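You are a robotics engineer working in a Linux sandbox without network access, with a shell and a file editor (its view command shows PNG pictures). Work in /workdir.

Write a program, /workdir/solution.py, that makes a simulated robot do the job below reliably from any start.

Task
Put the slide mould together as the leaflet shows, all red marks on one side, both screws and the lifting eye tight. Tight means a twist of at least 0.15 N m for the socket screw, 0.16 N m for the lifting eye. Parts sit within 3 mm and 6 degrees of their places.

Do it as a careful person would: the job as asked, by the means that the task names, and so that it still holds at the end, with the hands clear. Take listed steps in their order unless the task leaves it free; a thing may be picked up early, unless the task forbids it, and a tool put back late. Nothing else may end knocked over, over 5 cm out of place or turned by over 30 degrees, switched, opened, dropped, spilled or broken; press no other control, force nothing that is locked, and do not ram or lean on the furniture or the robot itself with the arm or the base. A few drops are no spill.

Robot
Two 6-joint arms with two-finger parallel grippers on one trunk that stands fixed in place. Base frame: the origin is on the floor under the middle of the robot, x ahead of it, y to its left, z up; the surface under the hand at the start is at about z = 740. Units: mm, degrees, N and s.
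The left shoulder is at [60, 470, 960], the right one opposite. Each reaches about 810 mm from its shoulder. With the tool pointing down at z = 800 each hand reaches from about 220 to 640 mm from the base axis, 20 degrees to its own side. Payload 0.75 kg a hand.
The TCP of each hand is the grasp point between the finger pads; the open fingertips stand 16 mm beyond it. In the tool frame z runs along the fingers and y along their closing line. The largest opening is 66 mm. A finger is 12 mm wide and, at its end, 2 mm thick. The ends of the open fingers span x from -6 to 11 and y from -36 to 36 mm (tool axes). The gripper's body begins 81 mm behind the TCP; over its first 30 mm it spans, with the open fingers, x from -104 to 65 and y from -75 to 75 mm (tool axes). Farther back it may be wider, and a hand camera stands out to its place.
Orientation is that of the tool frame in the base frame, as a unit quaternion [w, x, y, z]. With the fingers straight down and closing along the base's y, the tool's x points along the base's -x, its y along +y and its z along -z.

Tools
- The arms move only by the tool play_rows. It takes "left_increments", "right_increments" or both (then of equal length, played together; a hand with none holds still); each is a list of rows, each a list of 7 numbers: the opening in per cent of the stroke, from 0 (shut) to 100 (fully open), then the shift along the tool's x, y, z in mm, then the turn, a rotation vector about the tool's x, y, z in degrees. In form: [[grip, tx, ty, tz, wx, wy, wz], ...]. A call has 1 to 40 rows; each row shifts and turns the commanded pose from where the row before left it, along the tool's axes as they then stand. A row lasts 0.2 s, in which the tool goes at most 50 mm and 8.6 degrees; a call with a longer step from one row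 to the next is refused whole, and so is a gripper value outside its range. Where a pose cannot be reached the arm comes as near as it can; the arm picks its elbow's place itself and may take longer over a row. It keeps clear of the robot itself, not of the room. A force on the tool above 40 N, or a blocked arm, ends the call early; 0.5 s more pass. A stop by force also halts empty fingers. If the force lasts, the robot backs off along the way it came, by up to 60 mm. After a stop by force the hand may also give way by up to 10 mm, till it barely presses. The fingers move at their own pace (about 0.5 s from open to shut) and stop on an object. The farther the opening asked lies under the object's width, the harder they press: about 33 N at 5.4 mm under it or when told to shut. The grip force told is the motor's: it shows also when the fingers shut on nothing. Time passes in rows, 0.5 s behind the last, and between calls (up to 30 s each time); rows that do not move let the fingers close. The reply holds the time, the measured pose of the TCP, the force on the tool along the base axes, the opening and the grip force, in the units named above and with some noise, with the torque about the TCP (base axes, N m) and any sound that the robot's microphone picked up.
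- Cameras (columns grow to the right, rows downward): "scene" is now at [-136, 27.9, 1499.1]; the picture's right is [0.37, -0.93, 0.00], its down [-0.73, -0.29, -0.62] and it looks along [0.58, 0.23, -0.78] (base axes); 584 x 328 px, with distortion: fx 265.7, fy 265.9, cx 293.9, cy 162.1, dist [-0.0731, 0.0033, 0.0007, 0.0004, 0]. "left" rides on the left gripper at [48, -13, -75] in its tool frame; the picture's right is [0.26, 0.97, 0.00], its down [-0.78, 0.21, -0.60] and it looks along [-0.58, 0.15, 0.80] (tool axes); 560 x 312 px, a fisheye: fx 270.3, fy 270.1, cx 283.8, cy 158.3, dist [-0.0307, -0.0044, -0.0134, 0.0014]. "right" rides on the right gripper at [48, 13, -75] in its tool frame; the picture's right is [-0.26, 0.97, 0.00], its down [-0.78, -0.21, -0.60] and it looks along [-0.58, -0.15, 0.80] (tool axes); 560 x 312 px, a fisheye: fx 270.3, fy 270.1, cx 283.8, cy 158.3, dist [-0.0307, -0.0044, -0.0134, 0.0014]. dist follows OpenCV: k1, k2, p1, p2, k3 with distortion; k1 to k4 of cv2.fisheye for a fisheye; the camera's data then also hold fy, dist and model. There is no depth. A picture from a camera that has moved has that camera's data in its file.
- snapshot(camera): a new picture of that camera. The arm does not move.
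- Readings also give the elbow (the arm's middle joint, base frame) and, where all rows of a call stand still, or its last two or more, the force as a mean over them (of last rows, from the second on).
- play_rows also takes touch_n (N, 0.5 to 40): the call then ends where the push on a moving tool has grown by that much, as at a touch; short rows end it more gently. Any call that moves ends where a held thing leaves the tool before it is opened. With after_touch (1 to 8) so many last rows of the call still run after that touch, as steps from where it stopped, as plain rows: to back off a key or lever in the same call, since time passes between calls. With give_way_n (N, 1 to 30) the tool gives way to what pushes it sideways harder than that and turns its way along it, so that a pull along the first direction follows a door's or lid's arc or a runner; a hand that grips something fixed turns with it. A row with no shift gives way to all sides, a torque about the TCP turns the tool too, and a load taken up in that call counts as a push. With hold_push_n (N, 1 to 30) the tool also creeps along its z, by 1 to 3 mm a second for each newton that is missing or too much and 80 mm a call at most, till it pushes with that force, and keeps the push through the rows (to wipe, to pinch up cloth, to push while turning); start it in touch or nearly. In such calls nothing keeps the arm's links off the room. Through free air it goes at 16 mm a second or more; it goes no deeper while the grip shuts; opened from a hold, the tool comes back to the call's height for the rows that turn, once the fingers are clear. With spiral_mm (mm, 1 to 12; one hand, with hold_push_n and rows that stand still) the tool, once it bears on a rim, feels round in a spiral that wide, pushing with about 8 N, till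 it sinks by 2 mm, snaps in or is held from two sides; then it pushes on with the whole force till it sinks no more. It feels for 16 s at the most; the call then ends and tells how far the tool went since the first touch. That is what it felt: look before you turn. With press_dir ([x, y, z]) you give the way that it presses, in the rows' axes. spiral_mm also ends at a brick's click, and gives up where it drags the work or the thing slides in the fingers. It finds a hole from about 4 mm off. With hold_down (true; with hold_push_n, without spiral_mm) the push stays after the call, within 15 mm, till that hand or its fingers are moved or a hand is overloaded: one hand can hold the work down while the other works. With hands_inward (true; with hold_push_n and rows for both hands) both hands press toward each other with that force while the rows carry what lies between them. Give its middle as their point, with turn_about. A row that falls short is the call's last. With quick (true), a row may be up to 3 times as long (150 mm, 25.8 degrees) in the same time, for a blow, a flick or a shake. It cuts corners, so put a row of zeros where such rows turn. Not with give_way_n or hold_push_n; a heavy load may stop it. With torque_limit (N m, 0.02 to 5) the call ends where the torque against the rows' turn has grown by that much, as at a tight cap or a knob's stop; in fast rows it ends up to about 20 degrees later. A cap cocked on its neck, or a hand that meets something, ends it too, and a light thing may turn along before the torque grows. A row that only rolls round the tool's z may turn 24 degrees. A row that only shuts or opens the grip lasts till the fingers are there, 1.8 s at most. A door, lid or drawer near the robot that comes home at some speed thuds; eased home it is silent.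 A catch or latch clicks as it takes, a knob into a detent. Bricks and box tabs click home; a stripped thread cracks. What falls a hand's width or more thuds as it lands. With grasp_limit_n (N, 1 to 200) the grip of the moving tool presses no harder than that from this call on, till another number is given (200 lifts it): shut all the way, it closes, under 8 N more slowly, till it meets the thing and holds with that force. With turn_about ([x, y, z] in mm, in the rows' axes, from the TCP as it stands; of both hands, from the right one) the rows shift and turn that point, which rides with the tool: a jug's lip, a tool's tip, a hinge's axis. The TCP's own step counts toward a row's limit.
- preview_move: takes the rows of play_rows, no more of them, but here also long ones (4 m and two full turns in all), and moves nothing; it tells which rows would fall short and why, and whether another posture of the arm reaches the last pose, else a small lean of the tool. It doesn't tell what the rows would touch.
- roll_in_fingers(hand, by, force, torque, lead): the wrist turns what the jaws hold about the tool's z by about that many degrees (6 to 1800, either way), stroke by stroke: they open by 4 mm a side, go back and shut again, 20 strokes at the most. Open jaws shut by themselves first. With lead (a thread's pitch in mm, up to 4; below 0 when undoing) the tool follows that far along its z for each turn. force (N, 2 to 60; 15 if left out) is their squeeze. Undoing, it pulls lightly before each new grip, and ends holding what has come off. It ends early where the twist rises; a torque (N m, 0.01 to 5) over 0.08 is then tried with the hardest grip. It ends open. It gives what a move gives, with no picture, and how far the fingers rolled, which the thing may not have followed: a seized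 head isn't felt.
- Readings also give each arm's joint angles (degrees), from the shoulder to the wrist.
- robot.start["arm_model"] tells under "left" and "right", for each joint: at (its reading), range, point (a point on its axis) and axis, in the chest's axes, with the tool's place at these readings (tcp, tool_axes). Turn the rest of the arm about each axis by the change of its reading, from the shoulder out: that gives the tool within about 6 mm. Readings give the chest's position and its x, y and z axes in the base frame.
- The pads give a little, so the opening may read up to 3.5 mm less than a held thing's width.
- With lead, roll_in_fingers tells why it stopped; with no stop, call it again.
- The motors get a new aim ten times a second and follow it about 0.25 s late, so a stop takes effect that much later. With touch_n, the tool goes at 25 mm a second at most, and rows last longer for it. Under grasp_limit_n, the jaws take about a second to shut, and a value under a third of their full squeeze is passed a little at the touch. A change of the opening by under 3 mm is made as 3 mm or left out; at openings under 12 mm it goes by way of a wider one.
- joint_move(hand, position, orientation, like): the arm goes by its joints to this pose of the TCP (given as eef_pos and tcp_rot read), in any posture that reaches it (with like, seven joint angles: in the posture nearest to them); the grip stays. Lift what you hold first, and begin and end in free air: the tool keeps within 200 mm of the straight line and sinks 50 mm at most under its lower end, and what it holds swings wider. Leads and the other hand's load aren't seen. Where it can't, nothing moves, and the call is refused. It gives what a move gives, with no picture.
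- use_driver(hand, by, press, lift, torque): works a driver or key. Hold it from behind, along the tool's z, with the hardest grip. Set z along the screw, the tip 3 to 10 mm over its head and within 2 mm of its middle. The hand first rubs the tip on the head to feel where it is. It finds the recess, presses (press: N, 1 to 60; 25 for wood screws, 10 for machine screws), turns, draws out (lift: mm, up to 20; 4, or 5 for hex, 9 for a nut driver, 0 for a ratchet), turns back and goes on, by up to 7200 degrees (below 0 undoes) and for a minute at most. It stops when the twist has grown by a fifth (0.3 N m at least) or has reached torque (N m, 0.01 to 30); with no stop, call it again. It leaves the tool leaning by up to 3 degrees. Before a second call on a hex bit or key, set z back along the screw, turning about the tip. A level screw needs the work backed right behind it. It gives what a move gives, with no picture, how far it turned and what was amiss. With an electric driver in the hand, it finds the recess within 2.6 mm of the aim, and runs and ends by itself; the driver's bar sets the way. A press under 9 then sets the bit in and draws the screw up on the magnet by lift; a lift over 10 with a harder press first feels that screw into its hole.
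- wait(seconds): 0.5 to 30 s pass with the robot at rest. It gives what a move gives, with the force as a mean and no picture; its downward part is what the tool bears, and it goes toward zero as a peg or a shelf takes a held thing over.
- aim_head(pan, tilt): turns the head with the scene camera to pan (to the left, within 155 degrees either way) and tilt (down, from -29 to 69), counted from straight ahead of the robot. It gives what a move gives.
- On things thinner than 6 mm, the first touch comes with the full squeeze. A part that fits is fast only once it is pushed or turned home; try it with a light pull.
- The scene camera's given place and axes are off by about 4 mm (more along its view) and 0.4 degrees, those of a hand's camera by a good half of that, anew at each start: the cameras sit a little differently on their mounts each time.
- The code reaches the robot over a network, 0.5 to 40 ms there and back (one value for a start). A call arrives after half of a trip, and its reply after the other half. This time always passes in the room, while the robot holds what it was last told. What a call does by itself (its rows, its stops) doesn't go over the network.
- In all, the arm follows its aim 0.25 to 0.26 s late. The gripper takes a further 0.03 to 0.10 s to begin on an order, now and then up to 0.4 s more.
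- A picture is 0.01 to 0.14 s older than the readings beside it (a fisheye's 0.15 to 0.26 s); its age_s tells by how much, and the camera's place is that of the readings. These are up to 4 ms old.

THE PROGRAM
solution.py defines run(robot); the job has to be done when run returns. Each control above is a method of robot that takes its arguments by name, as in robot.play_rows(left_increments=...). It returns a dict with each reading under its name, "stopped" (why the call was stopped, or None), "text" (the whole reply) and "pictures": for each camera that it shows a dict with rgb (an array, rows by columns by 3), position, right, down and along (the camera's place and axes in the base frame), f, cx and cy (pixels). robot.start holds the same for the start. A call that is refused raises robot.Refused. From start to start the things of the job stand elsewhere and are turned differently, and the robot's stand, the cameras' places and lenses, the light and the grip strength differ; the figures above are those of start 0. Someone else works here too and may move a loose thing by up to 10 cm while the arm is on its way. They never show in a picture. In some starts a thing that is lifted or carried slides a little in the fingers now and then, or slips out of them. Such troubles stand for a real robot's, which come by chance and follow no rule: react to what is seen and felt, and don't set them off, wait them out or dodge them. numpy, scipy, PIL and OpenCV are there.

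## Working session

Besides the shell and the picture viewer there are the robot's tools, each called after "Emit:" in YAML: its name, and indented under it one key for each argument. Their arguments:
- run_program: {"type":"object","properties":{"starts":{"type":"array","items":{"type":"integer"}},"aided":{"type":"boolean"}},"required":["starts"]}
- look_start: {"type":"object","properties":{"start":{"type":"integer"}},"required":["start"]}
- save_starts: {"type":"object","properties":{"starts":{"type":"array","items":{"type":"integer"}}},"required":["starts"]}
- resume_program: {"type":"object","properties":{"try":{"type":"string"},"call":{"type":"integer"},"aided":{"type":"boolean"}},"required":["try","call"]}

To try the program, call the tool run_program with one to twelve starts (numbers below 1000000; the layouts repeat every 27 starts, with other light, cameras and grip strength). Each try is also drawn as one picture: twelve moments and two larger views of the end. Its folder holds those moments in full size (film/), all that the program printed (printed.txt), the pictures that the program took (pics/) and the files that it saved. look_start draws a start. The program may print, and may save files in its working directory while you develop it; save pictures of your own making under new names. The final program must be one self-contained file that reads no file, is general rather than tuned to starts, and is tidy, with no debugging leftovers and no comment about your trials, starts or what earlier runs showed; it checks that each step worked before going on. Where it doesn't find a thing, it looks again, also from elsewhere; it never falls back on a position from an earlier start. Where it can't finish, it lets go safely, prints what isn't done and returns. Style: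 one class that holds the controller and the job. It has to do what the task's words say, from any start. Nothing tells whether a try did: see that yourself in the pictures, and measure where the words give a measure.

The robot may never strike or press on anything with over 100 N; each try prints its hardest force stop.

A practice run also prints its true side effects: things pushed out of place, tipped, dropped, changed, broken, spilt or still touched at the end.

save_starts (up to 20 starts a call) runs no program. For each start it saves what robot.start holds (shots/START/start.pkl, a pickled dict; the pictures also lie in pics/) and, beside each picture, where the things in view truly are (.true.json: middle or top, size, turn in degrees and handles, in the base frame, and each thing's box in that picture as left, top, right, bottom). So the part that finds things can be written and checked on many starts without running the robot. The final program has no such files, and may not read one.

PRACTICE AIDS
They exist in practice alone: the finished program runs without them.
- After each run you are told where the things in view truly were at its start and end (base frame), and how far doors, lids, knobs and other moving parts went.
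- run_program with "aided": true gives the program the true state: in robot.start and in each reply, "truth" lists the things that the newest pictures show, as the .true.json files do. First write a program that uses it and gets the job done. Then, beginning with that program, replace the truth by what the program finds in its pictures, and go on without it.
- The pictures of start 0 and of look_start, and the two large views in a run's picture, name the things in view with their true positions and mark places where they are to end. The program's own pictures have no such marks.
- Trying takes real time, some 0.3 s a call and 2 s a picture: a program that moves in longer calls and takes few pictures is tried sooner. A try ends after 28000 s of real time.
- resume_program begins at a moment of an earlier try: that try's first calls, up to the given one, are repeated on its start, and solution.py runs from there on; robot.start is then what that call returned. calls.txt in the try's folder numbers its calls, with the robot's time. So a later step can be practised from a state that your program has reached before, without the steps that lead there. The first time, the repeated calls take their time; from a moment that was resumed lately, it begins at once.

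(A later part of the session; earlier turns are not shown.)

```bash
cd /workdir; cat src/f_job.py | sed -n 1,520p
```

```text
# ---------------------------------------------------------------- the job

TABLE_AREA = (170, 760, -440, 660)
TABLE_MIDDLE = np.array([380, 120, TABLE])
NUDGE = 125.0
TRIES = 20
SEARCHES = 4
RISKY = 45.0
OUT_OF_REACH = 'out of reach'
PITCH = 1.25
SLIPS = ([(0, 0, 0, 0, 4), (0, 0, 0, 0, 9), (7, 0, 0, 0, 6), (-7, 0, 0, 0, 6), (0, 0, 0, -5, 4), (0, 0, 0, 5, 4),
          (0, 5, 0, 0, 6), (0, -5, 0, 0, 6), (0, 0, 0, -10, 4), (0, 0, 0, 11, 4), (0, 0, 7, 0, 5), (0, 0, -7, 0, 5)]
         + [(pitch, 0, 0, 0, 6) for pitch in (15, -15, 26, -26)])
WASHER_SLIPS = [(0, 0, aside, 0, 2) for aside in (0, 2.5, -2.5, 5, -5, 7.5, -7.5)]
PECKS = [(0, 0), (0, 0), (1.4, 0), (-1.4, 0), (0, 1.4), (0, -1.4), (1.8, 1.8), (-1.8, -1.8), (1.8, -1.8), (-1.8, 1.8)]
LEANINGS = [frame(5 * Z, turn(turn(Z * way) @ X * angle)) @ frame(-5 * Z) for angle in (7, 13) for way in range(0, 360, 45)]
ROCKING = [(ahead, aside, 0) for aside in (0, 1.5, -1.5, 3, -3) for ahead in (3.5, -3.5)]
REVERSED = flat(0, 0, 0, 180)
RUN_UP = np.array([0.45, 0.7, 0.7, 0.9, 0.9, 0.9])
SURVEY = {'left': [('base', 0, 0), ('base', 0, -70), ('base', 0, 70), ('top plate', 0, 0), ('cavity plate', -15, 0),
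                   ('top plate', 15, 60)],
          'right': [('rack', 0, 0), ('rack', 0, 70), ('rack', -15, -70), ('core', -10, 0), ('base', 20, 0),
                    ('base', 20, 60)]}


def new_thing(name, on=None, place=None):
    """It stands at place on another thing, or on the table; pose is None while it is held or lost.

    goal is the seat that it is meant for. A lost part was last seen or felt at the pose last, and may have dropped into one of its homes.
    felt: it has just been felt to go into its seat. stuck: it is in its seat, but not as it should be.
    unsure: it may be the other way up than noted."""
    return Record(name=name, kind=KINDS[name], shape=SHAPES[name], pose=None, on=on, place=place, seat=None, last=None,
                  goal=None, homes=[], tried=[], searches=0, turned=0.0, felt=False, stuck=False, unsure=False, done=False)


def square(point, half):
    return point[0] - half, point[0] + half, point[1] - half, point[1] + half


def coloured(view, kind, pose):
    """Tells whether a picture lacks grey where a yellow or red part would be."""
    grey = sample(view, view.colours['grey'], carry(pose, kind.marks[0][0][2])[None]).mean()
    return kind.colour not in ('yellow', 'red') or grey < 0.6


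def marked(view, kind, pose):
    """How much red a picture shows where a plate's mark would be."""
    return sample(view, view.colours['red'], carry(pose, kind.marks[0][2][2])[None]).mean()


def credible(kind, guess, colour):
    """Tells whether a guess shows enough of a thing's colour, or else fits its edges beyond doubt."""
    return guess.colour > colour or guess.score > (0.57 if kind.name == 'eye' else 0.67) and not kind.name.endswith('plug')


def propped(thing, pose):
    """Tells whether a large thing at a pose would be off the table, with no level place under it."""
    height = pose[2, 3] - TABLE
    return thing.kind.large and thing.on is None and height > (4 if angle_between(pose[:3, 2], Z) > 1.5 else 8)


def middle_of(thing, pose=None):
    return carry(thing.pose if pose is None else pose, thing.kind.middle)


def clear_way(tool):
    """Straight up, or as nearly so as fingers can go that stand on either side of something tilted."""
    across = tool[:3, 1] * (abs(tool[2, 1]) > 0.17)
    return unit(Z - across * across[2])


def flipped(kind, pose):
    return pose @ frame(2 * kind.middle, turn(180 * Y))


def slant_of(kind, arm, hold):
    """The angle between the axis of a held part and the line to the hand's camera."""
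    return angle_between(arm.mount[:3, 3] - carry(hold, kind.middle), hold[:3, 2])


class MouldJob:
    """Works the robot's arms and cameras, and puts the slide mould together with them."""

    def __init__(self, robot):
        self.robot, self.now = robot, robot.start
        self.arms = [new_arm('left', 1), new_arm('right', -1)]
        self.things = [new_thing(name) for name in ('base', 'top plate', 'cavity plate', 'core', 'rack', 'insert', 'bush', 'eye',
                                                    'key rest')]
        self.base, self.rack = self.thing('base'), self.thing('rack')
        self.things += [new_thing(name, self.rack, frame(place)) for name, place in RACKED]
        self.wall = np.zeros((len(MAP_X), len(MAP_Y)))
        self.offside = self.clutter = self.wall > 0
        self.area, self.scene, self.before, self.calibrated, self.ready = TABLE_AREA, None, None, False, False

    # ------------------------------------------------------------ readings and moves

    def call(self, tool, **options):
        reply = getattr(self.robot, tool)(**options)
        if 'time_s' in reply:
            self.now = reply
        self.record(tool, options, reply)  #D
        return reply

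    def reading(self, arm, name):
        return self.now[f'{arm.name}_{name}']

    def told_pose(self, arm):
        return pose_of(self.reading(arm, 'eef_pos'), self.reading(arm, 'tcp_rot'))

    def joints(self, arm):
        """The joint angles as read; the tool's pose tells them more finely than their own readings."""
        joints, spare = solve(arm.told, self.told_pose(arm))
        return joints if spare > 0.5 else np.delete(self.reading(arm, 'joint angles'), 2)

    def tool(self, arm):
        """Where the tool truly is."""
        return pose_at(arm, self.joints(arm) + arm.zeros)

    def move_joints(self, arm, aim):
        """Takes the command straight to joint angles. Gives why it was stopped, or None."""
        pose = pose_at(arm.told, aim)
        position, orientation = pose[:3, 3].round(1), np.roll(Rotation.from_matrix(pose[:3, :3]).as_quat(), 1).round(3)
        stop = self.call('joint_move', hand=arm.name, position=position.tolist(), orientation=orientation.tolist(),
                         like=np.insert(aim, 2, 0).tolist())['stopped']
        arm.aim, arm.command = None if stop else aim, pose_of(position, orientation)
        return stop

    def sync(self, arm):
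        """Sets the command, which is no longer known after a stop, to a pose at which the arm stays where it is."""
        joints, arm.aim = self.joints(arm), None
        try:
            self.move_joints(arm, joints - lag_at(arm, joints, np.zeros(6)))
        except self.robot.Refused:
            arm.aim = None
            self.log('  sync refused')  #D
        if arm.aim is None:
            arm.aim, arm.command = self.joints(arm), self.told_pose(arm)

    def after_stop(self, arm, stop):
        for other in self.arms:
            other.aim = None
        self.sync(arm)
        if arm.part and 'left the tool' in str(stop):
            self.miss(arm)

    def steer(self, arm, aim):
        """Takes the command a short way by the joints, which is more exact than by rows."""
        try:
            stop = self.move_joints(arm, aim)
        except self.robot.Refused:
            self.log('  steer refused')  #D
            self.play(arm, [aim])
        else:
            if stop:
                self.after_stop(arm, stop)

    def play(self, arm, aims=(), still=0, **options):
        """Takes the command through joint angles, then holds it for some rows. Gives why it was stopped, or None.

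        The robot rounds rows to tenths, so each row makes up for the rounding of the one before."""
        if arm.aim is None:
            self.sync(arm)
        steps = []
        for joints in aims:
            start, end = arm.command, pose_at(arm.told, joints)
            step = step_between(start, end)
            count = int(max(np.linalg.norm(step[:3]) / 48, np.linalg.norm(step[3:]) / 8.3)) + 1
            for index in range(count):
                steps.append(step_between(arm.command, between(start, end, (index + 1) / count)).round(1).tolist())
                arm.command = moved(arm.command, np.array(steps[-1]))
        rows = [[100 * arm.opening / STROKE, *step] for step in steps + [[0] * 6] * still]
        aim, arm.aim = [arm.aim, *aims][-1], None
        for first in range(0, len(rows), 40):
            reply = self.call('play_rows', **{f'{arm.name}_increments': rows[first:first + 40]}, **options)
            stop = reply['stopped'] or (OUT_OF_REACH if OUT_OF_REACH in reply['text'] else None)
            if stop or 'hold_push_n' in options:
                self.after_stop(arm, stop)
                return stop
        arm.aim = aim
        return None

    def ahead_of_lag(self, arm, path):
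        """The commands that take the arm through true joint angles, and how far each joint runs one way at the end."""
        if arm.aim is None:
            self.sync(arm)
        here = self.joints(arm)
        lag, run, aims = here - arm.aim, np.zeros(6), []
        for joints in path - arm.zeros:
            change = joints - here
            run = np.where(change * run >= 0, run + change, change)
            lag = lag + (lag_at(arm, joints, change) - lag) * (1 - np.exp(-np.abs(change) / 0.2))
            aims.append(joints - lag)
            here = joints
        return aims, run

    def glide(self, arm, path, free=True, **options):
        """Takes the arm through true joint angles. In free air it learns its lag, and must get there."""
        goal = pose_at(arm, path[-1])
        if arm.load and arm.load.mass > 0.5:
            eased = spare_shoulder(arm, self.joints(arm) + arm.zeros, path)
            gaps = [clearance(arm, self.room(), np.array([pose_at(arm, joints) for joints in way]), bulk(arm)) for way in (path, eased)]
            if free and (gaps[1] < np.minimum(0, gaps[0] - 6)).any():
                raise RuntimeError(f'the {arm.part.name} is too heavy to be carried there')
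            path = eased
        aims, run = self.ahead_of_lag(arm, path)
        arm.parked = False
        stop = self.play(arm, aims, **options)
        self.note_lag(arm, path[-1] - arm.zeros, run, free and not stop)  #D
        if free and stop and (stop != OUT_OF_REACH or np.linalg.norm((self.tool(arm) - goal)[:3, 3]) > 12):
            raise RuntimeError(f'the {arm.name} arm did not get there: {stop}')
        if free and not stop:
            learn_lag(arm, path[-1] - arm.zeros, run, self.joints(arm) - arm.aim)
        return stop

    def sink(self, arm, level, lag=None):
        """Goes on straight down to a level, with the lag that the joints have had on the way down, or have now."""
        start, lag = self.tool(arm), self.joints(arm) - arm.aim if lag is None else lag
        self.steer(arm, joint_path(arm, [raised(start, level - start[2, 3])])[0] - arm.zeros - lag)

    def line(self, arm, pose, step=15, **options):
        return self.glide(arm, joint_path(arm, straight(arm, self.tool(arm), pose, step)), **options)

    def rise(self, arm, height, way=Z):
        """Goes straight up, slowly at first."""
        start = self.tool(arm)
        self.line(arm, shifted(start, 10 * way), 4, free=False)
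        self.line(arm, shifted(start, height * way), 8)

    def travel(self, arm, pose):
        """Takes the tool to a pose, over all that stands in its way, with the other arm parked."""
        for other in self.arms:
            if other is not arm:
                self.park(other)
        self.glide(arm, way_to(arm, self.room(), self.tool(arm), pose))

    def park(self, arm):
        if not arm.parked:
            self.glide(arm, way_to(arm, self.room(), self.tool(arm), arm.park))
            arm.parked = True

    def grip(self, arm, opening):
        """Moves the fingers, and gives the opening that they come to."""
        arm.opening = opening
        for _ in range(3):
            if not self.play(arm, still=3):
                break
        return self.reading(arm, 'opening')

    def pinch(self, arm):
        """Shuts the fingers while their tips press lightly on what a thin part lies on."""
        rows = [[100 * arm.opening / STROKE] + [0] * 6] * 6 + [[0] * 7] * 5
        self.call('play_rows', **{f'{arm.name}_increments': rows}, hold_push_n=6, press_dir=self.down(arm))
        arm.aim = None
        return self.grip(arm, 0)

    def down(self, arm):
        """Straight down, in the tool's axes."""
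        return (-self.told_pose(arm)[2, :3]).tolist()

    def seek(self, arm, force):
        """Feels for a hole in a spiral, pressing straight down."""
        self.play(arm, still=10, hold_push_n=force, spiral_mm=4, press_dir=self.down(arm))

    # ------------------------------------------------------------ what stands where

    def thing(self, name):
        return next(thing for thing in self.things if thing.name == name)

    def riders(self, thing):
        return [other for other in self.things if other.on is thing]

    def standing(self, but=None):
        """The things whose places are known, leaving out one and what it carries."""
        return [thing for thing in self.things
                if thing.pose is not None and (but is None or (thing is not but and thing.on is not but))]

    def room(self, but=None, besides=()):
        return new_room([*self.standing(but), *besides], self.wall, self.clutter, self.area[3] - 70)

    def settle(self, thing, pose):
        """Notes where a thing is, and with it all that it carries. None: its place isn't known."""
        if pose is not None and thing.kind.large and thing.on is None and not (self.ready and propped(thing, pose)):
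            pose = flat(*pose[:2, 3], TABLE, yaw_of(pose))
        thing.pose = pose
        for rider in self.riders(thing):
            rider.pose = None if pose is None else pose @ rider.place

    def lodge(self, part, home):
        """Notes that a part stands at a place on another thing."""
        part.on, part.place, part.seat = home.on, home.place, home.seat
        self.settle(part, home.on.pose @ home.place)

    def uproot(self, thing):
        """Notes that a thing is no longer where it was."""
        thing.last = thing.pose
        thing.homes = [Record(on=thing.on, place=thing.place, seat=thing.seat)] if thing.on else []
        thing.on = thing.seat = None
        self.settle(thing, None)

    def miss(self, arm):
        """Notes that the held part has gone."""
        part, arm.part, arm.load = arm.part, None, None
        part.last = self.tool(arm) @ arm.hold
        raise RuntimeError(f'the {part.name} slipped out of the fingers')

    # ------------------------------------------------------------ looking

    def look(self, arm):
        """A picture from a hand's camera. The first ones tell, by the fingers, how the camera is mounted."""
        self.call('wait', seconds=0.5)
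        view = new_view(self.call('snapshot', camera=arm.name)['pictures'][arm.name])
        arm.opening_read = self.reading(arm, 'opening')
        if len(arm.mounts) < 6 and not arm.part:
            told = view.pose = inverse(self.told_pose(arm)) @ view.pose
            fingers = new_body(finger_shape(arm.opening_read), np.eye(4))
            found = fit(view, [fingers], told, (2, 2, 3.5, 0.25, 0.25, 0.25), 6)
            arm.mounts.append((found.score, step_between(found.pose, told)))
            best = max(score for score, _ in arm.mounts)
            arm.mount = moved(told, np.median([step for score, step in arm.mounts if score > best - 0.08], 0))
            self.log('mount', arm.name, found.score, arm.mounts[-1][1])  #D
        arm.view = view
        self.note_view(arm, view)  #D
        return aimed(arm, self.tool(arm), arm.opening_read)

    def look_at(self, arms, tools_of, bodies):
        """Looks at some bodies from the first safe pose, among those offered for each arm, that shows them well."""
        room, offers = self.room(), []
        for arm in arms:
            points = bulk(arm)
            for rank, tool in enumerate(tools_of(arm)):
                tool = within_reach(arm, tool)
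                cost = posture_costs(arm, tool)
                if np.isfinite(cost) and clearance(arm, room, tool[None], points)[0] > (8 if self.calibrated else 40):
                    view = aimed(arm, tool, max(arm.opening, arm.opening_read if arm.part else 0))
                    others = self.near(bodies[0].pose[:3, 3]) + [body for body in bodies if not hasattr(body, 'kind')]
                    shown = sum(len(visible(view, body, others)) for body in bodies)
                    offers.append((shown, rank + 0.3 * cost + arm.parked, arm, tool))
        if not offers:
            raise RuntimeError('there is no place from which to look')
        most = max(offer[0] for offer in offers)
        _, _, arm, tool = min((offer for offer in offers if offer[0] >= 0.7 * most), key=lambda offer: offer[1])
        self.travel(arm, tool)
        return self.look(arm)

    def look_over(self, arms, body, point, distance, rolls=(0, 80, -80)):
        """Looks at a body from well above it."""
        return self.look_at(arms, lambda arm: viewpoints(arm, point, distance, (0, -20, 20, 40, 55), rolls), [body])

    def near(self, point, but=None):
        return [thing for thing in self.standing(but)
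                if np.linalg.norm(thing.pose[:2, 3] - point[:2]) < (300 if thing.kind.large else 150)]

    def measure(self, view, thing, pose, doubt, spread=None):
        """Fits a thing, with all that it carries, to a picture, starting from a pose."""
        kind, lying = thing.kind, spread is None and not thing.kind.large
        if lying:
            grazing = ramp(angle_between(view.pose[:3, 3] - pose[:3, 3], Z), 50, 70)
            spread = (5, 5, 2 * grazing, 0, 0, 0 if kind.round and abs(pose[2, 2]) > 0.9 else 10)
        elif spread is None and not view.fisheye:
            spread = (5, 5, 0 if self.calibrated else 5, 0, 0, 4)
        elif spread is None and self.ready and propped(thing, pose):
            spread = (6, 6, 5, 4, 4, 4)
        elif spread is None:
            spread = (5, 5, 1.5, 0.3, 0.3, 3) if self.calibrated else (12, 12, 12, 4, 4, 4)
        riders = [new_body(rider.shape, pose @ rider.place) for rider in self.riders(thing)]
        origin = frame(middle_of(thing, pose))
        others = self.near(origin[:3, 3], thing)
        found = fit(view, [new_body(kind.shape, pose)] + riders, origin, spread, doubt, others)
        if thing.name == 'eye' and pose[2, 2] < 0.7:
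            tinted = fit(view, [new_body(SHAPES['grey of the eye'], pose)], origin, spread, doubt, others, True)
            found = tinted if tinted.score > found.score - 0.15 else found
        found.pose = found.pose @ inverse(origin) @ pose
        if lying:
            found.pose[2, 3] = pose[2, 3]
        if thing.name == 'pin' and abs(pose[2, 2]) < 0.1:
            self.align(view, thing, found, others)
        return found

    def align(self, view, pin, found, others):
        """Weighs in, for a pin that lies on its side and so shows but faint edges, how the shine along it fits."""
        rest, steps = pin.kind.rests[1], grid((0, -1.5, 1.5, -3, 3), np.arange(-8, 8.1), 0).reshape(-1, 3)
        middle = middle_of(pin, found.pose)
        poses = flat(*middle[:2], middle[2] - 6, heading(found.pose[:3, 2]) + 90) @ np.array([frame(step + 1.5 * Y) for step in steps])
        shines = colour_scores(view, pin.kind.marks[1], new_ground(square(middle, 1), others, middle[2] - 6), poses)
        endwise = abs(unit(view.pose[:3, 3] - middle) @ found.pose[:3, 2])
        best = np.argmax(shines - np.abs(steps) @ (0.06, 0.006 + 0.03 * ramp(endwise, 0.5, 0.8), 0))
        found.pose, found.score = poses[best] @ rest, (found.score + shines[best]) / 2 * ramp(found.score, 0, 0.3)

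    def marks(self, thing, rest):
        """The colours by which a thing shows: on the rack, those of its parts; on the base, those of its highest plate."""
        riders = self.riders(thing)
        plates = [rider for rider in riders if rider.name.endswith('plate')]
        if plates:
            plate = max(plates, key=lambda rider: rider.place[2, 3])
            return [(colour, weight, points if colour == 'any' else carry(plate.place, points))
                    for colour, weight, points in plate.kind.marks[0]]
        marks = list(thing.kind.marks[rest])
        for rider in riders if thing is self.rack else []:
            for colour, weight, points in rider.kind.marks[0]:
                points = carry(rider.place, points)
                share = {'pin': 0.05, 'washer': 0.1, 'screw': 0.2}.get(rider.name, 0.25)
                marks.append((colour, weight * share, points[points[:, 2] > 22][:10]))
        return [mark for mark in marks if len(mark[2])]

    def hidden(self, places):
        """Tells which places lie behind the leaflets."""
        return self.wall[cells_of(places)] > 25

    def grounds(self, thing, area):
        """The level places within an area on which a thing may lie: the table and, if it gets carried, the large things."""
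        grounds = [new_ground(area, self.standing(thing), blind=self.hidden,
                              allowed=lambda places: (self.wall[cells_of(places)] == 0)
                              & (thing.kind.large | (places[..., 0] < 270) | ~self.offside[cells_of(places)]))]
        large = [other for other in self.standing(thing) if other.kind.decks and thing.kind.grasps and self.calibrated]
        tops = cv2.morphologyEx(heights_of(large, self.wall), cv2.MORPH_CLOSE, disc(70 if thing.kind.large else 0))
        for other, deck in [(other, deck) for other in large for deck in other.kind.decks]:
            floor, points = other.pose[2, 3] + deck, carry(other.pose, other.kind.points)
            low, high = np.maximum(points.min(0)[:2], area[::2]), np.minimum(points.max(0)[:2], area[1::2])
            if (low < high).all() and (np.abs(tops - floor) < 1).any():
                others = [body for body in self.standing(thing)
                          if body is not other and carry(body.pose, body.kind.crown)[2] > floor + 1]
                carrier = None if other.name == 'key rest' else other.on or other
                grounds.append(new_ground((low[0], high[0], low[1], high[1]), others, floor, carrier,
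                                          lambda places: np.abs(tops[cells_of(places)] - places[..., 2]) < 1))
        return grounds

    def guesses(self, view, thing, area, count=3):
        """Where, within an area, a picture may show a thing; the likeliest first.

        They are found by colour, by edges in a close picture, and from where the thing last was."""
        kind, found, grounds = thing.kind, [], self.grounds(thing, area)
        close = view.fisheye and bool(kind.grasps) and not kind.name.endswith('plate')
        bare = wiped(view, self.standing(thing)) if close else view
        for index, rest in enumerate(kind.rests + kind.perches):
            size, marks = np.ptp(carry(rest, kind.points), axis=0), self.marks(thing, index)
            turns = [0] if kind.round and abs(rest[2, 2]) > 0.9 else range(0, 360, 5 if size[:2].max() > 55 else 15)
            pitch = 3 if kind.large else 1.25 if view.fisheye else 2
            perched = index >= len(kind.rests)
            for ground in grounds[perched:]:
                poses = [] if perched else spot(view, marks, ground, turns, pitch, 2 if ground.on else count)
                if close and size[2] < 30 or kind.grasps and size[2] < 31 and not ground.on:
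                    poses += scan(bare, kind.shape, rest, ground, turns, 0.8 * pitch, 2 if ground.on else 4)
                if perched:
                    poses = [spins[colour_scores(view, marks, ground, spins).argmax()] for spins in (spins_of(pose, 4) for pose in poses)]
                if kind.large and thing.last is not None and not ground.on:
                    poses.append(flat(*thing.last[:2, 3], TABLE, yaw_of(thing.last)))
                for pose in poses:
                    guess = self.measure(view if thing.name == 'eye' else bare, thing, pose @ rest, 2.5 * pitch)
                    guess.colour = colour_scores(view, marks, ground, np.array([pose, guess.pose @ inverse(rest)])) @ (0.3, 0.7)
                    guess.on = ground.on
                    if thing.name == 'washer' and ground.on is self.base:
                        guess.colour = kind.plain + 0.01
                    found.append(guess)
        if kind.large and kind.grasps and thing.last is not None:
            found += self.proppings(bare, thing, area if view.fisheye else square(thing.last[:3, 3], 120))
        found.sort(key=lambda guess: -guess.score * (2 if view.fisheye else 1) - guess.colour)
        self.note_guesses(view, thing, found)  #D
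        return found

    def proppings(self, view, thing, area):
        """Where, within an area, a picture may show a large part that has fallen partly onto other things."""
        kind, others = thing.kind, self.standing(thing)
        tops, marks, found = new_room(others, self.wall, self.clutter).near, kind.marks[0], []

        def colours(poses):
            shown = [(kind.colour, 0.35, marks[0][2]), ('wood', -0.5, marks[0][2])] + marks[2:3]
            return (colour_scores(view, shown, new_ground(area, blind=self.hidden), poses)
                    + 0.65 * colour_scores(view, marks[:2], new_ground(area, others, blind=self.hidden), poses))

        places = grid(np.arange(*area[:2], 8), np.arange(*area[2:], 8), 0).reshape(-1, 3)
        poses = np.repeat([flat(0, 0, 0, yaw_of(thing.last) + yaw) for yaw in range(-60, 61, 6)], len(places), 0)
        poses[:, :3, 3] = np.tile(places, (21, 1))
        poses[:, 2, 3] = (TABLE + tops[cells_of(spread_over(poses, kind.underside[::3]))].max(1)) / 2
        poses = np.array([thing.last, *poses[poses[:, 2, 3] > TABLE + 2]])
        poses = np.array([come_to_rest(tops, kind, pose) for pose in poses[np.argsort(-colours(poses))[:250]]])
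        while len(poses) and len(found) < 8:
            start = poses[colours(poses).argmax()]
            poses = poses[np.abs(spread_over(poses, kind.points) - carry(start, kind.points)).max((1, 2)) > 14]
            guess = self.measure(view, thing, self.measure(view, thing, start, 10, (8, 8, 8, 6, 6, 6)).pose, 4, (4,) * 6)
            guess.colour, guess.on = colours(guess.pose[None])[0], None
            found.append(guess)
        for guess in sorted(found, key=lambda guess: -2 * guess.score - guess.colour)[:2]:
            guess.pose, guess.score = self.polish(view, thing, guess.pose, guess.score)
            guess.colour = colours(guess.pose[None])[0]
        return [guess for guess in found if guess.pose[2, 3] > TABLE + 4]

    def polish(self, view, thing, pose, score):
        """Fits a large part from slightly other tilts and distances, for as long as that improves the fit."""
        middle = frame(thing.kind.middle)
        while 0.28 < score < 0.8:
            ray = unit(view.pose[:3, 3] - middle_of(thing, pose))
            starts = [pose @ middle @ frame(axes=turn(angle * axis)) @ inverse(middle) for axis in (1.6 * X, Y, Z) for angle in (-6, 6)]
            starts += [shifted(pose, length * way) for way in (ray, Z, pose[:3, 0]) for length in (-12, 12)]
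            found = max((self.measure(view, thing, start, 6, (7, 7, 7, 6, 6, 6)) for start in starts), key=lambda found: found.score)
            if found.score < score + 0.02:
                break
            pose, score = found.pose, found.score
        return pose, score

    def adopt(self, thing, guess):
        """Notes that a thing lies where a guess has it."""
        thing.on, thing.place = guess.on, guess.on and inverse(guess.on.pose) @ guess.pose
        self.settle(thing, guess.pose)

    def track(self, view, thing, widely=True):
        """Tells whether a picture shows a thing at its known place or, widely, as far off as someone may have moved it."""
        found = self.measure(view, thing, thing.pose, 5)
        if thing.name.endswith('plate') and marked(view, thing.kind, found.pose @ REVERSED) > marked(view, thing.kind, found.pose) + 0.5:
            found = self.measure(view, thing, found.pose @ REVERSED, 5)
        found.on = None
        self.note_fit('track', view, thing, found)  #D
        if found.score < (0.56 if thing.name in ('eye', 'base') else 0.65) and widely:
            for guess in self.guesses(view, thing, square(thing.pose[:3, 3], NUDGE)):
                likely = thing.kind.grasps and not thing.name.endswith('plate') or guess.pose[:3, 0] @ thing.pose[:3, 0] > 0.5
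                if likely and guess.score > found.score + 0.05 and credible(thing.kind, guess, thing.kind.plain / 2):
                    found = guess
        if thing.kind.symmetric and found.pose[:3, 2] @ thing.pose[:3, 2] < -0.5:
            found.pose = flipped(thing.kind, found.pose)
        if found.score > thing.kind.sure:
            self.adopt(thing, found)
```

```bash
cd /workdir; cat src/f_job.py | sed -n 520,1000p
```

```text
            self.adopt(thing, found)
        return found.score > thing.kind.sure

    def keep_up_with(self, view, arm, thing):
        """Tracks a thing in a close picture, and else in one from farther off. Tells whether the close one did."""
        if self.track(view, thing):
            return True
        if not self.track(self.look_over([arm], thing, middle_of(thing), 300), thing):
            self.uproot(thing)
            raise RuntimeError(f'the {thing.name} is not where it was')
        return False

    def leanings(self, view, part, rack):
        """Fits for a screw that leans in its wide hole, with the rack at a pose."""
        if part.name != 'screw' or part.on is not self.rack or part.place[2, 3] > 10:
            return []
        hole = min((place for name, place in RACKED if name == 'screw'), key=lambda place: abs(place[0] - part.place[0, 3]))
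        return [self.measure(view, part, rack @ frame(hole) @ leaning, 3, (1, 1, 0, 3, 3, 0)) for leaning in LEANINGS]

    def sight(self, view, part):
        """Tells whether a picture shows a part on the thing that carries it, and notes just where."""
        found = self.measure(view, part, part.pose, 3, (2, 2, 0, 0, 0, 0 if part.kind.round and part.pose[2, 2] > 0.9 else 6))
        if found.score < 0.55:
            found = max([found] + self.leanings(view, part, part.on.pose), key=lambda other: other.score + 0.1 * (other is found))
        self.note_fit('sight', view, part, found)  #D
        seen = found.score > (0.55 if part.name == 'washer' and part.on is self.base else 0.35)
        if seen:
            part.pose, part.place = found.pose, inverse(part.on.pose) @ found.pose
        return seen

    def pose_under(self, view, part):
        """Where a picture shows the thing that carries a part, whatever has become of the part."""
        carrier, part.on = part.on, None
        found = self.measure(view, carrier, carrier.pose, 3)
        part.on = carrier
        self.note_fit('under', view, carrier, found)  #D
        return found.pose if found.score > 0.45 else carrier.pose

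    def inspect(self, part):
        """Looks how a part lies at its noted place on the base or the rack; tells whether it is there."""
        kind, carrier, seat = part.kind, part.on, part.seat
        if part.name == 'washer' and carrier is self.base:
            return self.make_out(part)
        nominal = seat.place @ flat(0, 0, 0, yaw_of(part.place) * seat.spins) if seat else part.place
        spread = (0.7, 0.7, 4, 0, 0, 0) if kind.round else (2, 2, 4, 2, 2, 2) if kind.large else (0.7, 0.7, 4, 1, 1, 15)
        starts = [frame(height * Z) for height in (np.arange(-seat.thread, seat.entry + 5, 4.5) if seat else [0, 4])]
        starts += [frame((4 * way, 0, 3.3), turn(-2.2 * way * Y)) for way in (-1, 1) if kind.large]
        starts += [start @ flat(0, 0, 0, yaw) for start in starts for yaw in range(30, 180, 30) if part.name == 'eye']
        point = carry(part.pose, kind.crown)

        def offers(arm, again):
            tool = self.tool(arm)
            close = [moved(tool, (*back, 0, 0, 0)) for back in ((0, 0, 0), (0, 0, -30), (40, 0, -40), (90, 0, -60))]
            far = viewpoints(arm, point, 240 if kind.large else 180, (0, -20, 20, 40), (80, -80) if again else (0, 80, -80))
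            return far if again or np.linalg.norm(tool[:3, 3] - point) > 130 else close + far

        for again in (False, True):
            view = self.look_at(self.arms, lambda arm: offers(arm, again), [part])
            under = self.pose_under(view, part)
            pose = under @ nominal
            fits = [self.measure(view, part, pose @ start, 2.5, spread) for start in starts]
            if max(found.score for found in fits) < 0.5:
                fits += self.leanings(view, part, under)
            found = max(fits, key=lambda found: found.score - 0.003 * abs((found.pose - under @ part.place)[2, 3]))
            self.note_fit('seated', view, part, found)  #D
            self.log('  lies', step_between(pose, found.pose), coloured(view, kind, found.pose))  #D
            sure = found.score > (0.45 if part.name == 'pin' else kind.sure - 0.05)
            if sure and coloured(view, kind, found.pose) and (found.pose - pose)[2, 3] > -4 - 5 * (not kind.large):
                part.place = inverse(under) @ found.pose
                self.settle(carrier, under)
                return True
        return False

    def make_out(self, washer):
        """Looks for a washer round its noted place on the bright top plate, and else all over that; tells whether it is there.

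        It shows only from aside, and not against the glare, so that it may take several sides."""
        point, rays = washer.pose[:3, 3], []
        asides = [aside for aside in grid(*[np.arange(-15, 15.1, 2.5)] * 2, 0).reshape(-1, 3) if np.linalg.norm(aside) < 16]

        def offers(arm):
            tools = viewpoints(arm, point, 160, (15, 25, 35, 5, -15, -30, 45), (0, 80, -80, 150, -150, 40))
            return [tool for tool in tools for ray in [carry(tool, arm.mount[:3, 3]) - point]
                    if 35 < angle_between(ray, Z) < 52 + 6 * len(rays) and all(angle_between(ray, other) > 30 for other in rays)]

        while len(rays) < 4:
            try:
                view = self.look_at(self.arms, offers, [washer])
            except RuntimeError:
                break
            rays.append(view.pose[:3, 3] - point)
            self.settle(self.base, self.pose_under(view, washer))
            tops = heights_of([body for body in self.standing(washer) if body.kind.large], self.wall)
            starts = [shifted(washer.pose, aside) for aside in asides]
            starts = [start for start in starts if np.mean(np.abs(tops[cells_of(carry(start, washer.kind.rim))] - start[2, 3]) < 2) > 0.6]
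            fits = [self.measure(view, washer, start, 1.2, (1.5, 1.5, 0, 0, 0, 0)) for start in starts]
            for found in fits:
                found.merit = found.score + 0.05 * washer.searches * (np.linalg.norm(found.pose[:3, 3] - point) < 4)
                found.merit -= 0.004 * np.linalg.norm((found.pose - washer.pose)[:3, 3]) + (found.seen[0] < 22)
            if max((found.merit for found in fits), default=0) < 0.52 and len(washer.tried) < 4:
                fits = [guess for guess in self.guesses(view, washer, square(point, 130)) if guess.on is self.base]
                for found in fits:
                    found.merit = max(found.score, self.measure(view, washer, found.pose, 1.2).score - 0.1) - 0.03
            found = max(fits, key=lambda found: found.merit, default=None)
            found and self.note_fit('seated', view, washer, found)  #D
            if found and found.merit >= 0.52:
                washer.goal and self.log('  lies', step_between(self.base.pose @ washer.goal.place, found.pose))  #D
                self.adopt(washer, Record(on=self.base, pose=found.pose))
                return True
        return False

    def weigh_up(self, view, arm):
        """Tells whether a picture shows how the part lies in the fingers: as gripped, unless it has clearly slid since."""
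        part, pivot, tool = arm.part, frame(arm.grasp.middle), view.pose @ inverse(arm.mount)
        others = [new_body(thing.shape, inverse(tool) @ thing.pose) for thing in self.near(tool[:3, 3])]
        bare = Record(**{**vars(view), 'pose': arm.mount, 'screens': view.screens[:1]})
        best = None
        for pitch, roll, aside, up, doubt in WASHER_SLIPS if part.name == 'washer' else SLIPS:
            start = pivot @ frame(axes=turn((roll, pitch, 0))) @ inverse(pivot) @ arm.gripped @ frame((aside, 0, up))
            origin = start if part.name == 'washer' else pivot
            found = fit(bare, [new_body(part.shape, start)], origin, part.kind.slack, doubt, others)
            margin = 0.04 + 0.06 * (part.name == 'eye') + 0.08 * (up > 0 and not arm.bumped)
            if best is None or found.score > best.score + margin and sum(found.seen) > min(25, 0.75 * sum(best.seen)):
                best = Record(score=found.score, pose=found.pose @ inverse(origin) @ start, seen=found.seen, slid=bool(best))
            if best.score > (0.88 if part.name == 'washer' or arm.bumped else 0.7):
                break
        self.note_hold(bare, arm, best)  #D
        seen = best.score > (0.62 if part.name == 'washer' else part.kind.sure) and sum(best.seen) >= 8
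        if seen:
            arm.hold = best.pose
            if best.slid or part.kind.large:
                arm.gripped = best.pose
        view.screens[1:] = [new_body(part.shape, inverse(arm.mount) @ arm.hold)]
        return seen

    def top_shows(self, view, part, pose):
        """How clearly the upper end of a pin or plug at a pose shows as its taper or printed face; below 0 it is the other end."""
        if part.name == 'pin':
            starts = [pose @ frame(up * Z) for up in (0, -3, 3, -6, 6)]
            taper, butt = (max(fit(view, [new_body(SHAPES[end], start)], start, (1, 1, 2, 0, 0, 0), 2).score for start in starts)
                           for end in ('taper', 'butt'))
            return (taper - butt) / 0.16
        face = grid(*[np.arange(-10, 10.1, 0.4)] * 2, 10)
        levels = sample(view, view.level, carry(pose, face)).astype(np.float32)
        inner = np.hypot(face[..., 0], face[..., 1]) < 0.6 * part.kind.points[:, 0].max()
        return (np.percentile(cv2.morphologyEx(levels, cv2.MORPH_BLACKHAT, np.ones((9, 9)))[inner], 90) - 0.085) / 0.03

    def wrong_way_up(self, view, arm):
        """Tells whether a picture shows that a held pin or plug, which has had a fall, is the other way up than noted."""
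        part, bare = arm.part, Record(**{**vars(view), 'pose': arm.mount, 'screens': view.screens[:1]})
        slant = slant_of(part.kind, arm, arm.hold)
        if not part.unsure or 60 < slant < 120:
            return False
        evidence = self.top_shows(bare, part, arm.hold) if slant < 90 else -self.top_shows(bare, part, flipped(part.kind, arm.hold))
        self.log('  way up', slant, evidence)  #D
        part.unsure = evidence < 0.5
        return evidence < -0.5

    # ------------------------------------------------------------ getting to know the place

    def overlook(self):
        """A picture from the head, with both arms out of the way."""
        for arm in self.arms:
            self.park(arm)
        return new_view(self.call('snapshot', camera='scene')['pictures']['scene'])

    def memorise(self):
        """Keeps a picture from the head, with the places of the things, against which a dropped part will stand out."""
        self.before = Record(view=self.overlook(), poses=[thing.pose for thing in self.things])
        return True

    def newcomers(self, near):
        """The places at which the head's last picture shows something new that isn't accounted for; the likeliest first."""
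        if not self.before:
            return []
        known = [new_body(thing.shape, pose) for thing, then in zip(self.things, self.before.poses)
                 if then is None or thing.pose is None or np.abs(spread_over(thing.pose - then, thing.kind.points)).max() > 4
                 for pose in (then, thing.pose) if pose is not None]
        places = grid(np.arange(*self.area[:2], CELL), np.arange(*self.area[2:], CELL), 0).reshape(-1, 3)
        places[:, 2] = heights_of(self.standing(), self.wall)[cells_of(places)] + 6
        places = places[(self.wall[cells_of(places)] == 0) & past_trunk(self.scene, places)]
        local = carry(inverse(self.scene.pose), places)
        pixels, found = project(self.scene, local), []
        for weight, pixel in changes(self.scene, self.before.view, known):
            hits = np.flatnonzero(np.linalg.norm(pixels - pixel, axis=1) < 1.5)
            if len(hits):
                place = places[hits[local[hits, 2].argmin()]] - 6 * Z
                found.append((np.log(weight) - np.linalg.norm((place - near)[:2]) / 300, place))
        self.log('  newcomers', [(round(float(rank), 1), place.round().tolist()) for rank, place in found])  #D
        return [place for _, place in sorted(found, key=lambda pair: -pair[0])[:3]]

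    def survey(self):
        """Finds the large things, and what else is in the way, in a picture from the head."""
        view = self.scene = self.overlook()
        large = [thing for thing in self.things[:5] if thing.on is None]
        if self.calibrated:
            steady = [body for thing in large if thing.pose is not None for body in [thing] + self.riders(thing)]
            found = fit(view, steady, view.pose, (6, 6, 8, 0.5, 0.5, 0.5), 12)
            view.pose = view.pose @ inverse(found.pose) @ view.pose
            self.log('scene camera', found.scores)  #D
        for thing in large:
            if thing.pose is not None and (propped(thing, thing.pose) or self.measure(view, thing, thing.pose, 3).score > 0.55):
                continue
            thing.last = thing.last if thing.pose is None else thing.pose
            best = self.guesses(view, thing, TABLE_AREA)[0]
            if best.score > 0.45 and not best.on:
                self.settle(thing, best.pose)
        self.chart()

    def chart(self):
        """Notes what the head's last picture shows besides the table and the known things."""
        wide, self.clutter = table_map(self.scene, self.standing())
        if not self.ready:
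            self.offside, self.wall = wide, back_wall(wide)

    def first_sight(self, view, thing):
        """Finds a large thing in a picture from a hand whose place is as yet some degrees and centimetres off."""
        best = None
        for pose in spot(view, self.marks(thing, 0), new_ground(square(thing.pose[:3, 3], 45)),
                         yaw_of(thing.pose) + np.arange(-9, 10, 3), 3, 2):
            ray = view.pose[:3, 3] - pose[:3, 3]
            for height in (0, -14, 14):
                found = self.measure(view, thing, shifted(pose, ray / ray[2] * height), 10)
                again = self.measure(view, thing, found.pose, 10) if found.score < 0.75 else found
                best = max([found, again] + [best] * bool(best), key=lambda guess: guess.score)
                if best.score > 0.75:
                    return best
        return best

    def calibrate_arms(self):
        """Looks at the large things from several sides with each hand, to learn where the arms truly point."""
        sightings = []
        for arm in self.arms:
            self.look(arm)
            own = []
            for name, tilt, roll in SURVEY[arm.name] + [(name, tilt - 10, roll + 35) for name, tilt, roll in SURVEY[arm.name]]:
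                thing = self.thing(name)
                if thing.pose is None or len(own) == 6:
                    continue
                tilts = tilt + np.array([0, 10, -10, 20, -20, 30, 40])
                try:
                    view = self.look_at([arm], lambda arm: viewpoints(arm, thing.pose[:3, 3], 260, tilts, [roll], 885), [thing])
                except RuntimeError:
                    continue
                found = self.first_sight(view, thing)
                self.note_fit('first', view, thing, found)  #D
                if found.score > 0.62:
                    own.append(new_sighting(arm, self.joints(arm), view, thing, found))
            if len(own) < 3:
                raise RuntimeError(f'the {arm.name} hand sees too little to find its bearings')
            sightings += own
        guesses = {thing.name: thing.pose for thing in self.standing()}
        while True:
            places, misfits = calibrate(self.arms, sightings, guesses)
            self.log('misfits', misfits)  #D
            if misfits.max() < 2.5 or len(sightings) <= 8:
                break
            sightings.pop(misfits.argmax())
        for name, pose in places.items():
            self.settle(self.thing(name), pose)
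        self.calibrated = True
        self.note_calibration()  #D

    def confirm(self, part, pose, hunches):
        """Looks closely, from two sides, at a place where a part may lie; tells whether it does.

        What looks most like the part, in whatever pose, is added to the hunches."""
        kind, found = part.kind, []
        for rolls in ((0, 80, -80), (-70, 70, 130, -130, 20)):
            point = middle_of(part, pose)
            try:
                view = self.look_over(self.arms, new_body(part.shape, pose), point, 250 if kind.large else 190, rolls)
            except RuntimeError:
                break
            guesses = self.guesses(view, part, square(point, 20 if found else 35), 4)
            hunches += sorted(guesses, key=lambda guess: -guess.score - guess.colour)[:1]
            likely = [guess for guess in guesses
                      if guess.score > kind.sure + (-0.08 if found else 0.03) and credible(kind, guess, kind.plain)]
            if not likely or found and np.linalg.norm(middle_of(part, likely[0].pose) - point) > 12:
                return False
            found.append((likely[0].score - angle_between(view.pose[:3, 3] - point, Z) / 150, likely[0]))
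            pose = likely[0].pose
        if found:
            self.adopt(part, max(found, key=lambda pair: pair[0])[1])
        return bool(found)

    def locate(self, part):
        """Looks for a part where the head sees something new, where it last was, and else all over the table.

        Tells whether it is found. If it shows only in no known pose, it is dragged to where it may lie flat."""
        tried, hunches, rolls = [], [], np.roll((0, 80, -80), part.searches)

        def follow(view, area, most):
            for guess in self.guesses(view, part, area, 10):
                point = middle_of(part, guess.pose)
                near = min(np.linalg.norm((point - arm.root[:3, 3])[:2]) for arm in self.arms) < 770
                inside = point[1] < self.area[3] and (point[0] > TRUNK_FRONT + 18 or guess.score > 0.65) or part.kind.large
                fresh = all(np.linalg.norm(point - other) > 25 or guess.score > score + 0.15 for other, score in tried)
                likely = guess.score > max(0.55 - guess.colour, 0.28 * (view.fisheye or bool(guess.on)))
                if most and near and inside and fresh and likely and credible(part.kind, guess, part.kind.plain / 2):
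                    tried.append((point, guess.score))
                    most -= 1
                    if part.kind.large and part.last is not None and guess.score > 0.78:
                        self.adopt(part, guess)
                    if part.pose is not None or self.confirm(part, guess.pose, hunches):
                        return True
            return False

        def search(point, distance):
            try:
                view = self.look_over(self.arms, new_body(SHAPES['insert'], frame(point + 70 * Z * part.kind.large)), point, distance, rolls)
            except RuntimeError:
                return False
            return follow(view, square(point, distance / 2), 2)

        def weight(hunch):
            point = middle_of(part, hunch.pose)
            new = any(np.linalg.norm((point - place)[:2]) < (80 if part.kind.large else 25) for place in news)
            cornered = beside[cells_of(point)] > TABLE + 5 and point[0] > TRUNK_FRONT + 18 and hunch.on is not self.base
            return hunch.score + hunch.colour + (0.5 if new else 0 if cornered else -2) - np.linalg.norm((point - last)[:2]) / 2000

        if part.last is None:
            return follow(self.scene, self.area, 5) or any(search(point, 340) for point in SWEEP)
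        last = np.r_[part.last[:2, 3], TABLE]
        tops = [carry(thing.pose, (x, 0, max([22] + [rider.place[2, 3] for rider in self.riders(thing)])))
                for thing in (self.base, self.rack) for x in (-65, 65) if thing.pose is not None and not part.kind.large]
        tops, sweep = (sorted(points, key=lambda point: np.linalg.norm(point - last)) for points in (tops, SWEEP))
        news, beside = self.newcomers(last), new_room(self.standing(), 0 * self.wall, self.clutter).far
        if (part.kind.large and follow(self.scene, self.area, 1)
                or any(self.confirm(part, frame(place) @ part.kind.rests[0], hunches) for place in news) or search(last, 300)
                or any(search(point, 190) for point in tops if np.linalg.norm(point - last) < 160)
                or follow(self.scene, self.area, 5) or any(search(point, 340) for point in sweep)):
            return True
        hunch = max(hunches, key=weight, default=None)
        hunch and self.log('  hunch', weight(hunch), hunch.score, hunch.colour, middle_of(part, hunch.pose))  #D
        if hunch and weight(hunch) > 0.9 and part.kind.grasps:
            self.adopt(part, hunch)
            self.drag(part, 25)
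        return False

    def find(self, thing):
        """Finds a lost thing: in a place into which it may have dropped, or else on the table."""
        def distance(home):
            return np.linalg.norm((home.on.pose @ home.place - thing.last)[:2, 3])

        if thing.searches < SEARCHES:
            for home in sorted((home for home in thing.homes if distance(home) < 120), key=distance):
                self.lodge(thing, home)
                if self.inspect(thing):
                    return
                thing.on = thing.seat = thing.pose = None
            self.survey()
        if thing.pose is None and (thing.searches == SEARCHES or not self.locate(thing)):
            thing.searches = min(SEARCHES, thing.searches + 1)
            raise RuntimeError(f'the {thing.name} is nowhere to be seen')
        thing.searches, thing.unsure = 0, thing.kind.symmetric
        self.chart()

    # ------------------------------------------------------------ taking and putting

    def plan(self, part, seat):
        """The next hop of a part on its way to its seat. Where the way is risky, more places on the table are tried."""
        kind, room = part.kind, self.room(part)
        goal = self.base.pose @ seat.place
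        on_rib = part.name == 'washer' and part.on is self.rack and part.place[2, 3] > self.rack.kind.decks[0] + 4
        routes = []
        for spacing in (30, 10):
            stations = [new_station(spins_of(part.pose, spacing // 2) if kind.round else [part.pose], part.seat)]
            stations += stations_for(kind, part.pose, self.arms, room, spacing)
            if part.name == 'eye':
                stations += [new_station([pose], EYE_STAND) for pose in spins_of(self.base.pose @ EYE_STAND.place)]
            stations.append(new_station(spins_of(goal, spacing // 2) if seat.spins else [goal], seat))
            routes += [route for route in best_routes(kind, self.arms, room, stations) if (route.grasp.short > 0) == on_rib]
            if any(route.cost < RISKY for route in routes):
                break
        if not routes:
            if not part.seat and not (part.on and part.name in ('pin', 'screw') and part.pose[2, 2] > 0.9):
                self.drag(part)
            raise RuntimeError(f'there is no way to take the {part.name} to its place')

        def drawback(route):
            blind = part.unsure and 55 < slant_of(kind, route.arm, inverse(route.grasp.held)) < 125
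            return route.cost + 12 * part.tried.count((route.arm.name, route.number)) + blind * (60 if route.seat else 12)

        route = min(routes, key=drawback)
        self.note_route(part, route)  #D
        return route

    def come_down(self, arm, part, grasp, tool):
        """Lowers the open fingers round a part, and does it again if they come to rest too far off."""
        for again in range(3):
            if again:
                self.line(arm, shifted(self.tool(arm), 14 * clear_way(tool)), 5, free=False)
            if grasp.resting:
                self.close_in(arm, raised(tool, 5), 0.7)
                self.sink(arm, tool[2, 3] - 2.5)
            else:
                self.line(arm, tool, 6)
            if grasp.resting and (self.tool(arm) - tool)[2, 3] < -1 and part.name != 'washer':
                self.sink(arm, tool[2, 3] - 7)
            error = (self.tool(arm) - tool)[:3, 3]
            self.log('  at grasp', error)  #D
            level = part.kind.large or (error[2] < 5.5 if grasp.resting else -1.8 < error[2] < 2.2)
            if level and abs(error @ unit(tool[:3, 0] * (1, 1, 0))) < 2.5:
                break
        if error[2] > (5.5 if grasp.resting else 3.5) + min(3, len(part.tried) - 1 + 2 * (part.name == 'eye')):
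            raise RuntimeError(f'the fingers did not get down to the {part.name}')
        if grasp.resting and part.name != 'washer':
            self.sync(arm)
            self.sink(arm, self.tool(arm)[2, 3] - 2)

    def take(self, part, route):
        """Picks a part up. Gives False if it has been moved, so that the plan no longer holds."""
        arm, grasp = route.arm, route.grasp
        spin, planned = inverse(part.pose) @ route.start, route.start @ grasp.pose
        top = carry(route.start, part.kind.points)[:, 2].max()
        clear = max(25, top - carry(planned, TIPS)[:, 2].min() + 9)
        arm.opening = grasp.opening
        backs = [(90, 0, -95), (60, 0, -130), (0, 0, -100)] if part.kind.large else [(0, 0, -HOVER), (30, 0, -HOVER - 20)]
        offers = [moved(planned, (*back, 0, 0, 0)) for back in backs] + [raised(planned, HOVER + 25), raised(planned, 150)]
        offers += viewpoints(arm, middle_of(part), 220 if part.kind.large else 150, (0, 20, -20, 40), (0, 80, -80))
        offers = [offer for offer in offers if angle_between(carry(offer, arm.mount[:3, 3]) - middle_of(part), Z) < 58]
        part.tried.append((arm.name, route.number))
        before, view = part.pose, self.look_at([arm], lambda arm: offers, [part])
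        close = self.keep_up_with(view, arm, part.on or part)
        if part.on and not (close and self.sight(view, part)) and not self.inspect(part):
            self.uproot(part)
            raise RuntimeError(f'the {part.name} is not where it was')
        if part.kind.round and abs(before[2, 2]) > 0.9:
            spin = flat(0, 0, 0, yaw_of(inverse(part.pose) @ route.start))
        tool = part.pose @ spin @ grasp.pose
        if np.linalg.norm(tool[:3, 3] - planned[:3, 3]) > 12 or np.linalg.norm(step_between(planned, tool)[3:]) > 10:
            part.tried.clear()
            return False
        if np.linalg.norm((self.tool(arm) - tool)[:2, 3]) > 12 or np.linalg.norm(step_between(self.tool(arm), tool)[3:]) > 12:
            self.travel(arm, shifted(tool, clear_way(tool) * max(clear, min(70, 0.8 * (self.tool(arm) - tool)[2, 3]))))
        self.line(arm, shifted(tool, clear_way(tool) * clear), 10)
        view = self.look(arm)
        seen = self.track(view, part.on or part, widely=False) and (not part.on or self.sight(view, part))
        if not seen and close and len(part.tried) < 2:
            return False
        self.seize(part, route, part.pose @ spin)
        part.tried.clear()
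        return True

    def seize(self, part, route, pose):
        """Shuts the fingers on the part under them, lifts it, and sees how it hangs."""
        arm, grasp = route.arm, route.grasp
        self.come_down(arm, part, grasp, pose @ grasp.pose)
        width = self.pinch(arm) if grasp.resting and part.name == 'washer' else self.grip(arm, 0)
        self.log('  shut', width, 'of', grasp.width)  #D
        if not (-2.5 if part.name == 'insert' else -4) < width - grasp.width < 2.5:
            self.grip(arm, grasp.opening)
            raise RuntimeError(f'the fingers did not close on the {part.name} as they should')
        meant = raised(pose @ grasp.pose, (self.tool(arm) - pose @ grasp.pose)[2, 3] * grasp.resting)
        offset = carry(inverse(self.tool(arm)) @ meant, grasp.middle) - grasp.middle
        arm.hold = arm.gripped = frame(offset * (1, 0, 1)) @ inverse(grasp.held)
        arm.part, arm.route, arm.grasp, arm.bumped = part, route, grasp, False
        height, carrier, on_table = lift_from(part.seat), part.on, part.on is None and not propped(part, part.pose)
        self.uproot(part)
        part.stuck, part.felt, part.turned = False, False, 0.0
        arm.load = load_of(part.kind, arm.hold)
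        if part.kind.mass > 0.5 and on_table:
            self.draw_in(arm)
        foot = self.tool(arm)
        self.rise(arm, height)
        self.check_grip(arm)
        view = self.look(arm)
        seen = self.weigh_up(view, arm)
        on_edge = part.name == 'washer' and grasp.resting and abs(arm.hold[0, 3] - PAD) > 6 and len(part.tried) < 3
        wrong = seen and self.wrong_way_up(view, arm)
        if wrong or on_edge or part.kind.large and not (seen and self.hangs_well(arm, width)):
            arm.load = None
            self.line(arm, foot, 4, free=False)
            self.grip(arm, grasp.opening)
            if not wrong:
                self.miss(arm)
            arm.part, part.homes = None, []
            self.adopt(part, Record(on=carrier, pose=flipped(part.kind, pose)))
            raise RuntimeError(f'the {part.name} lies the other way up')
```

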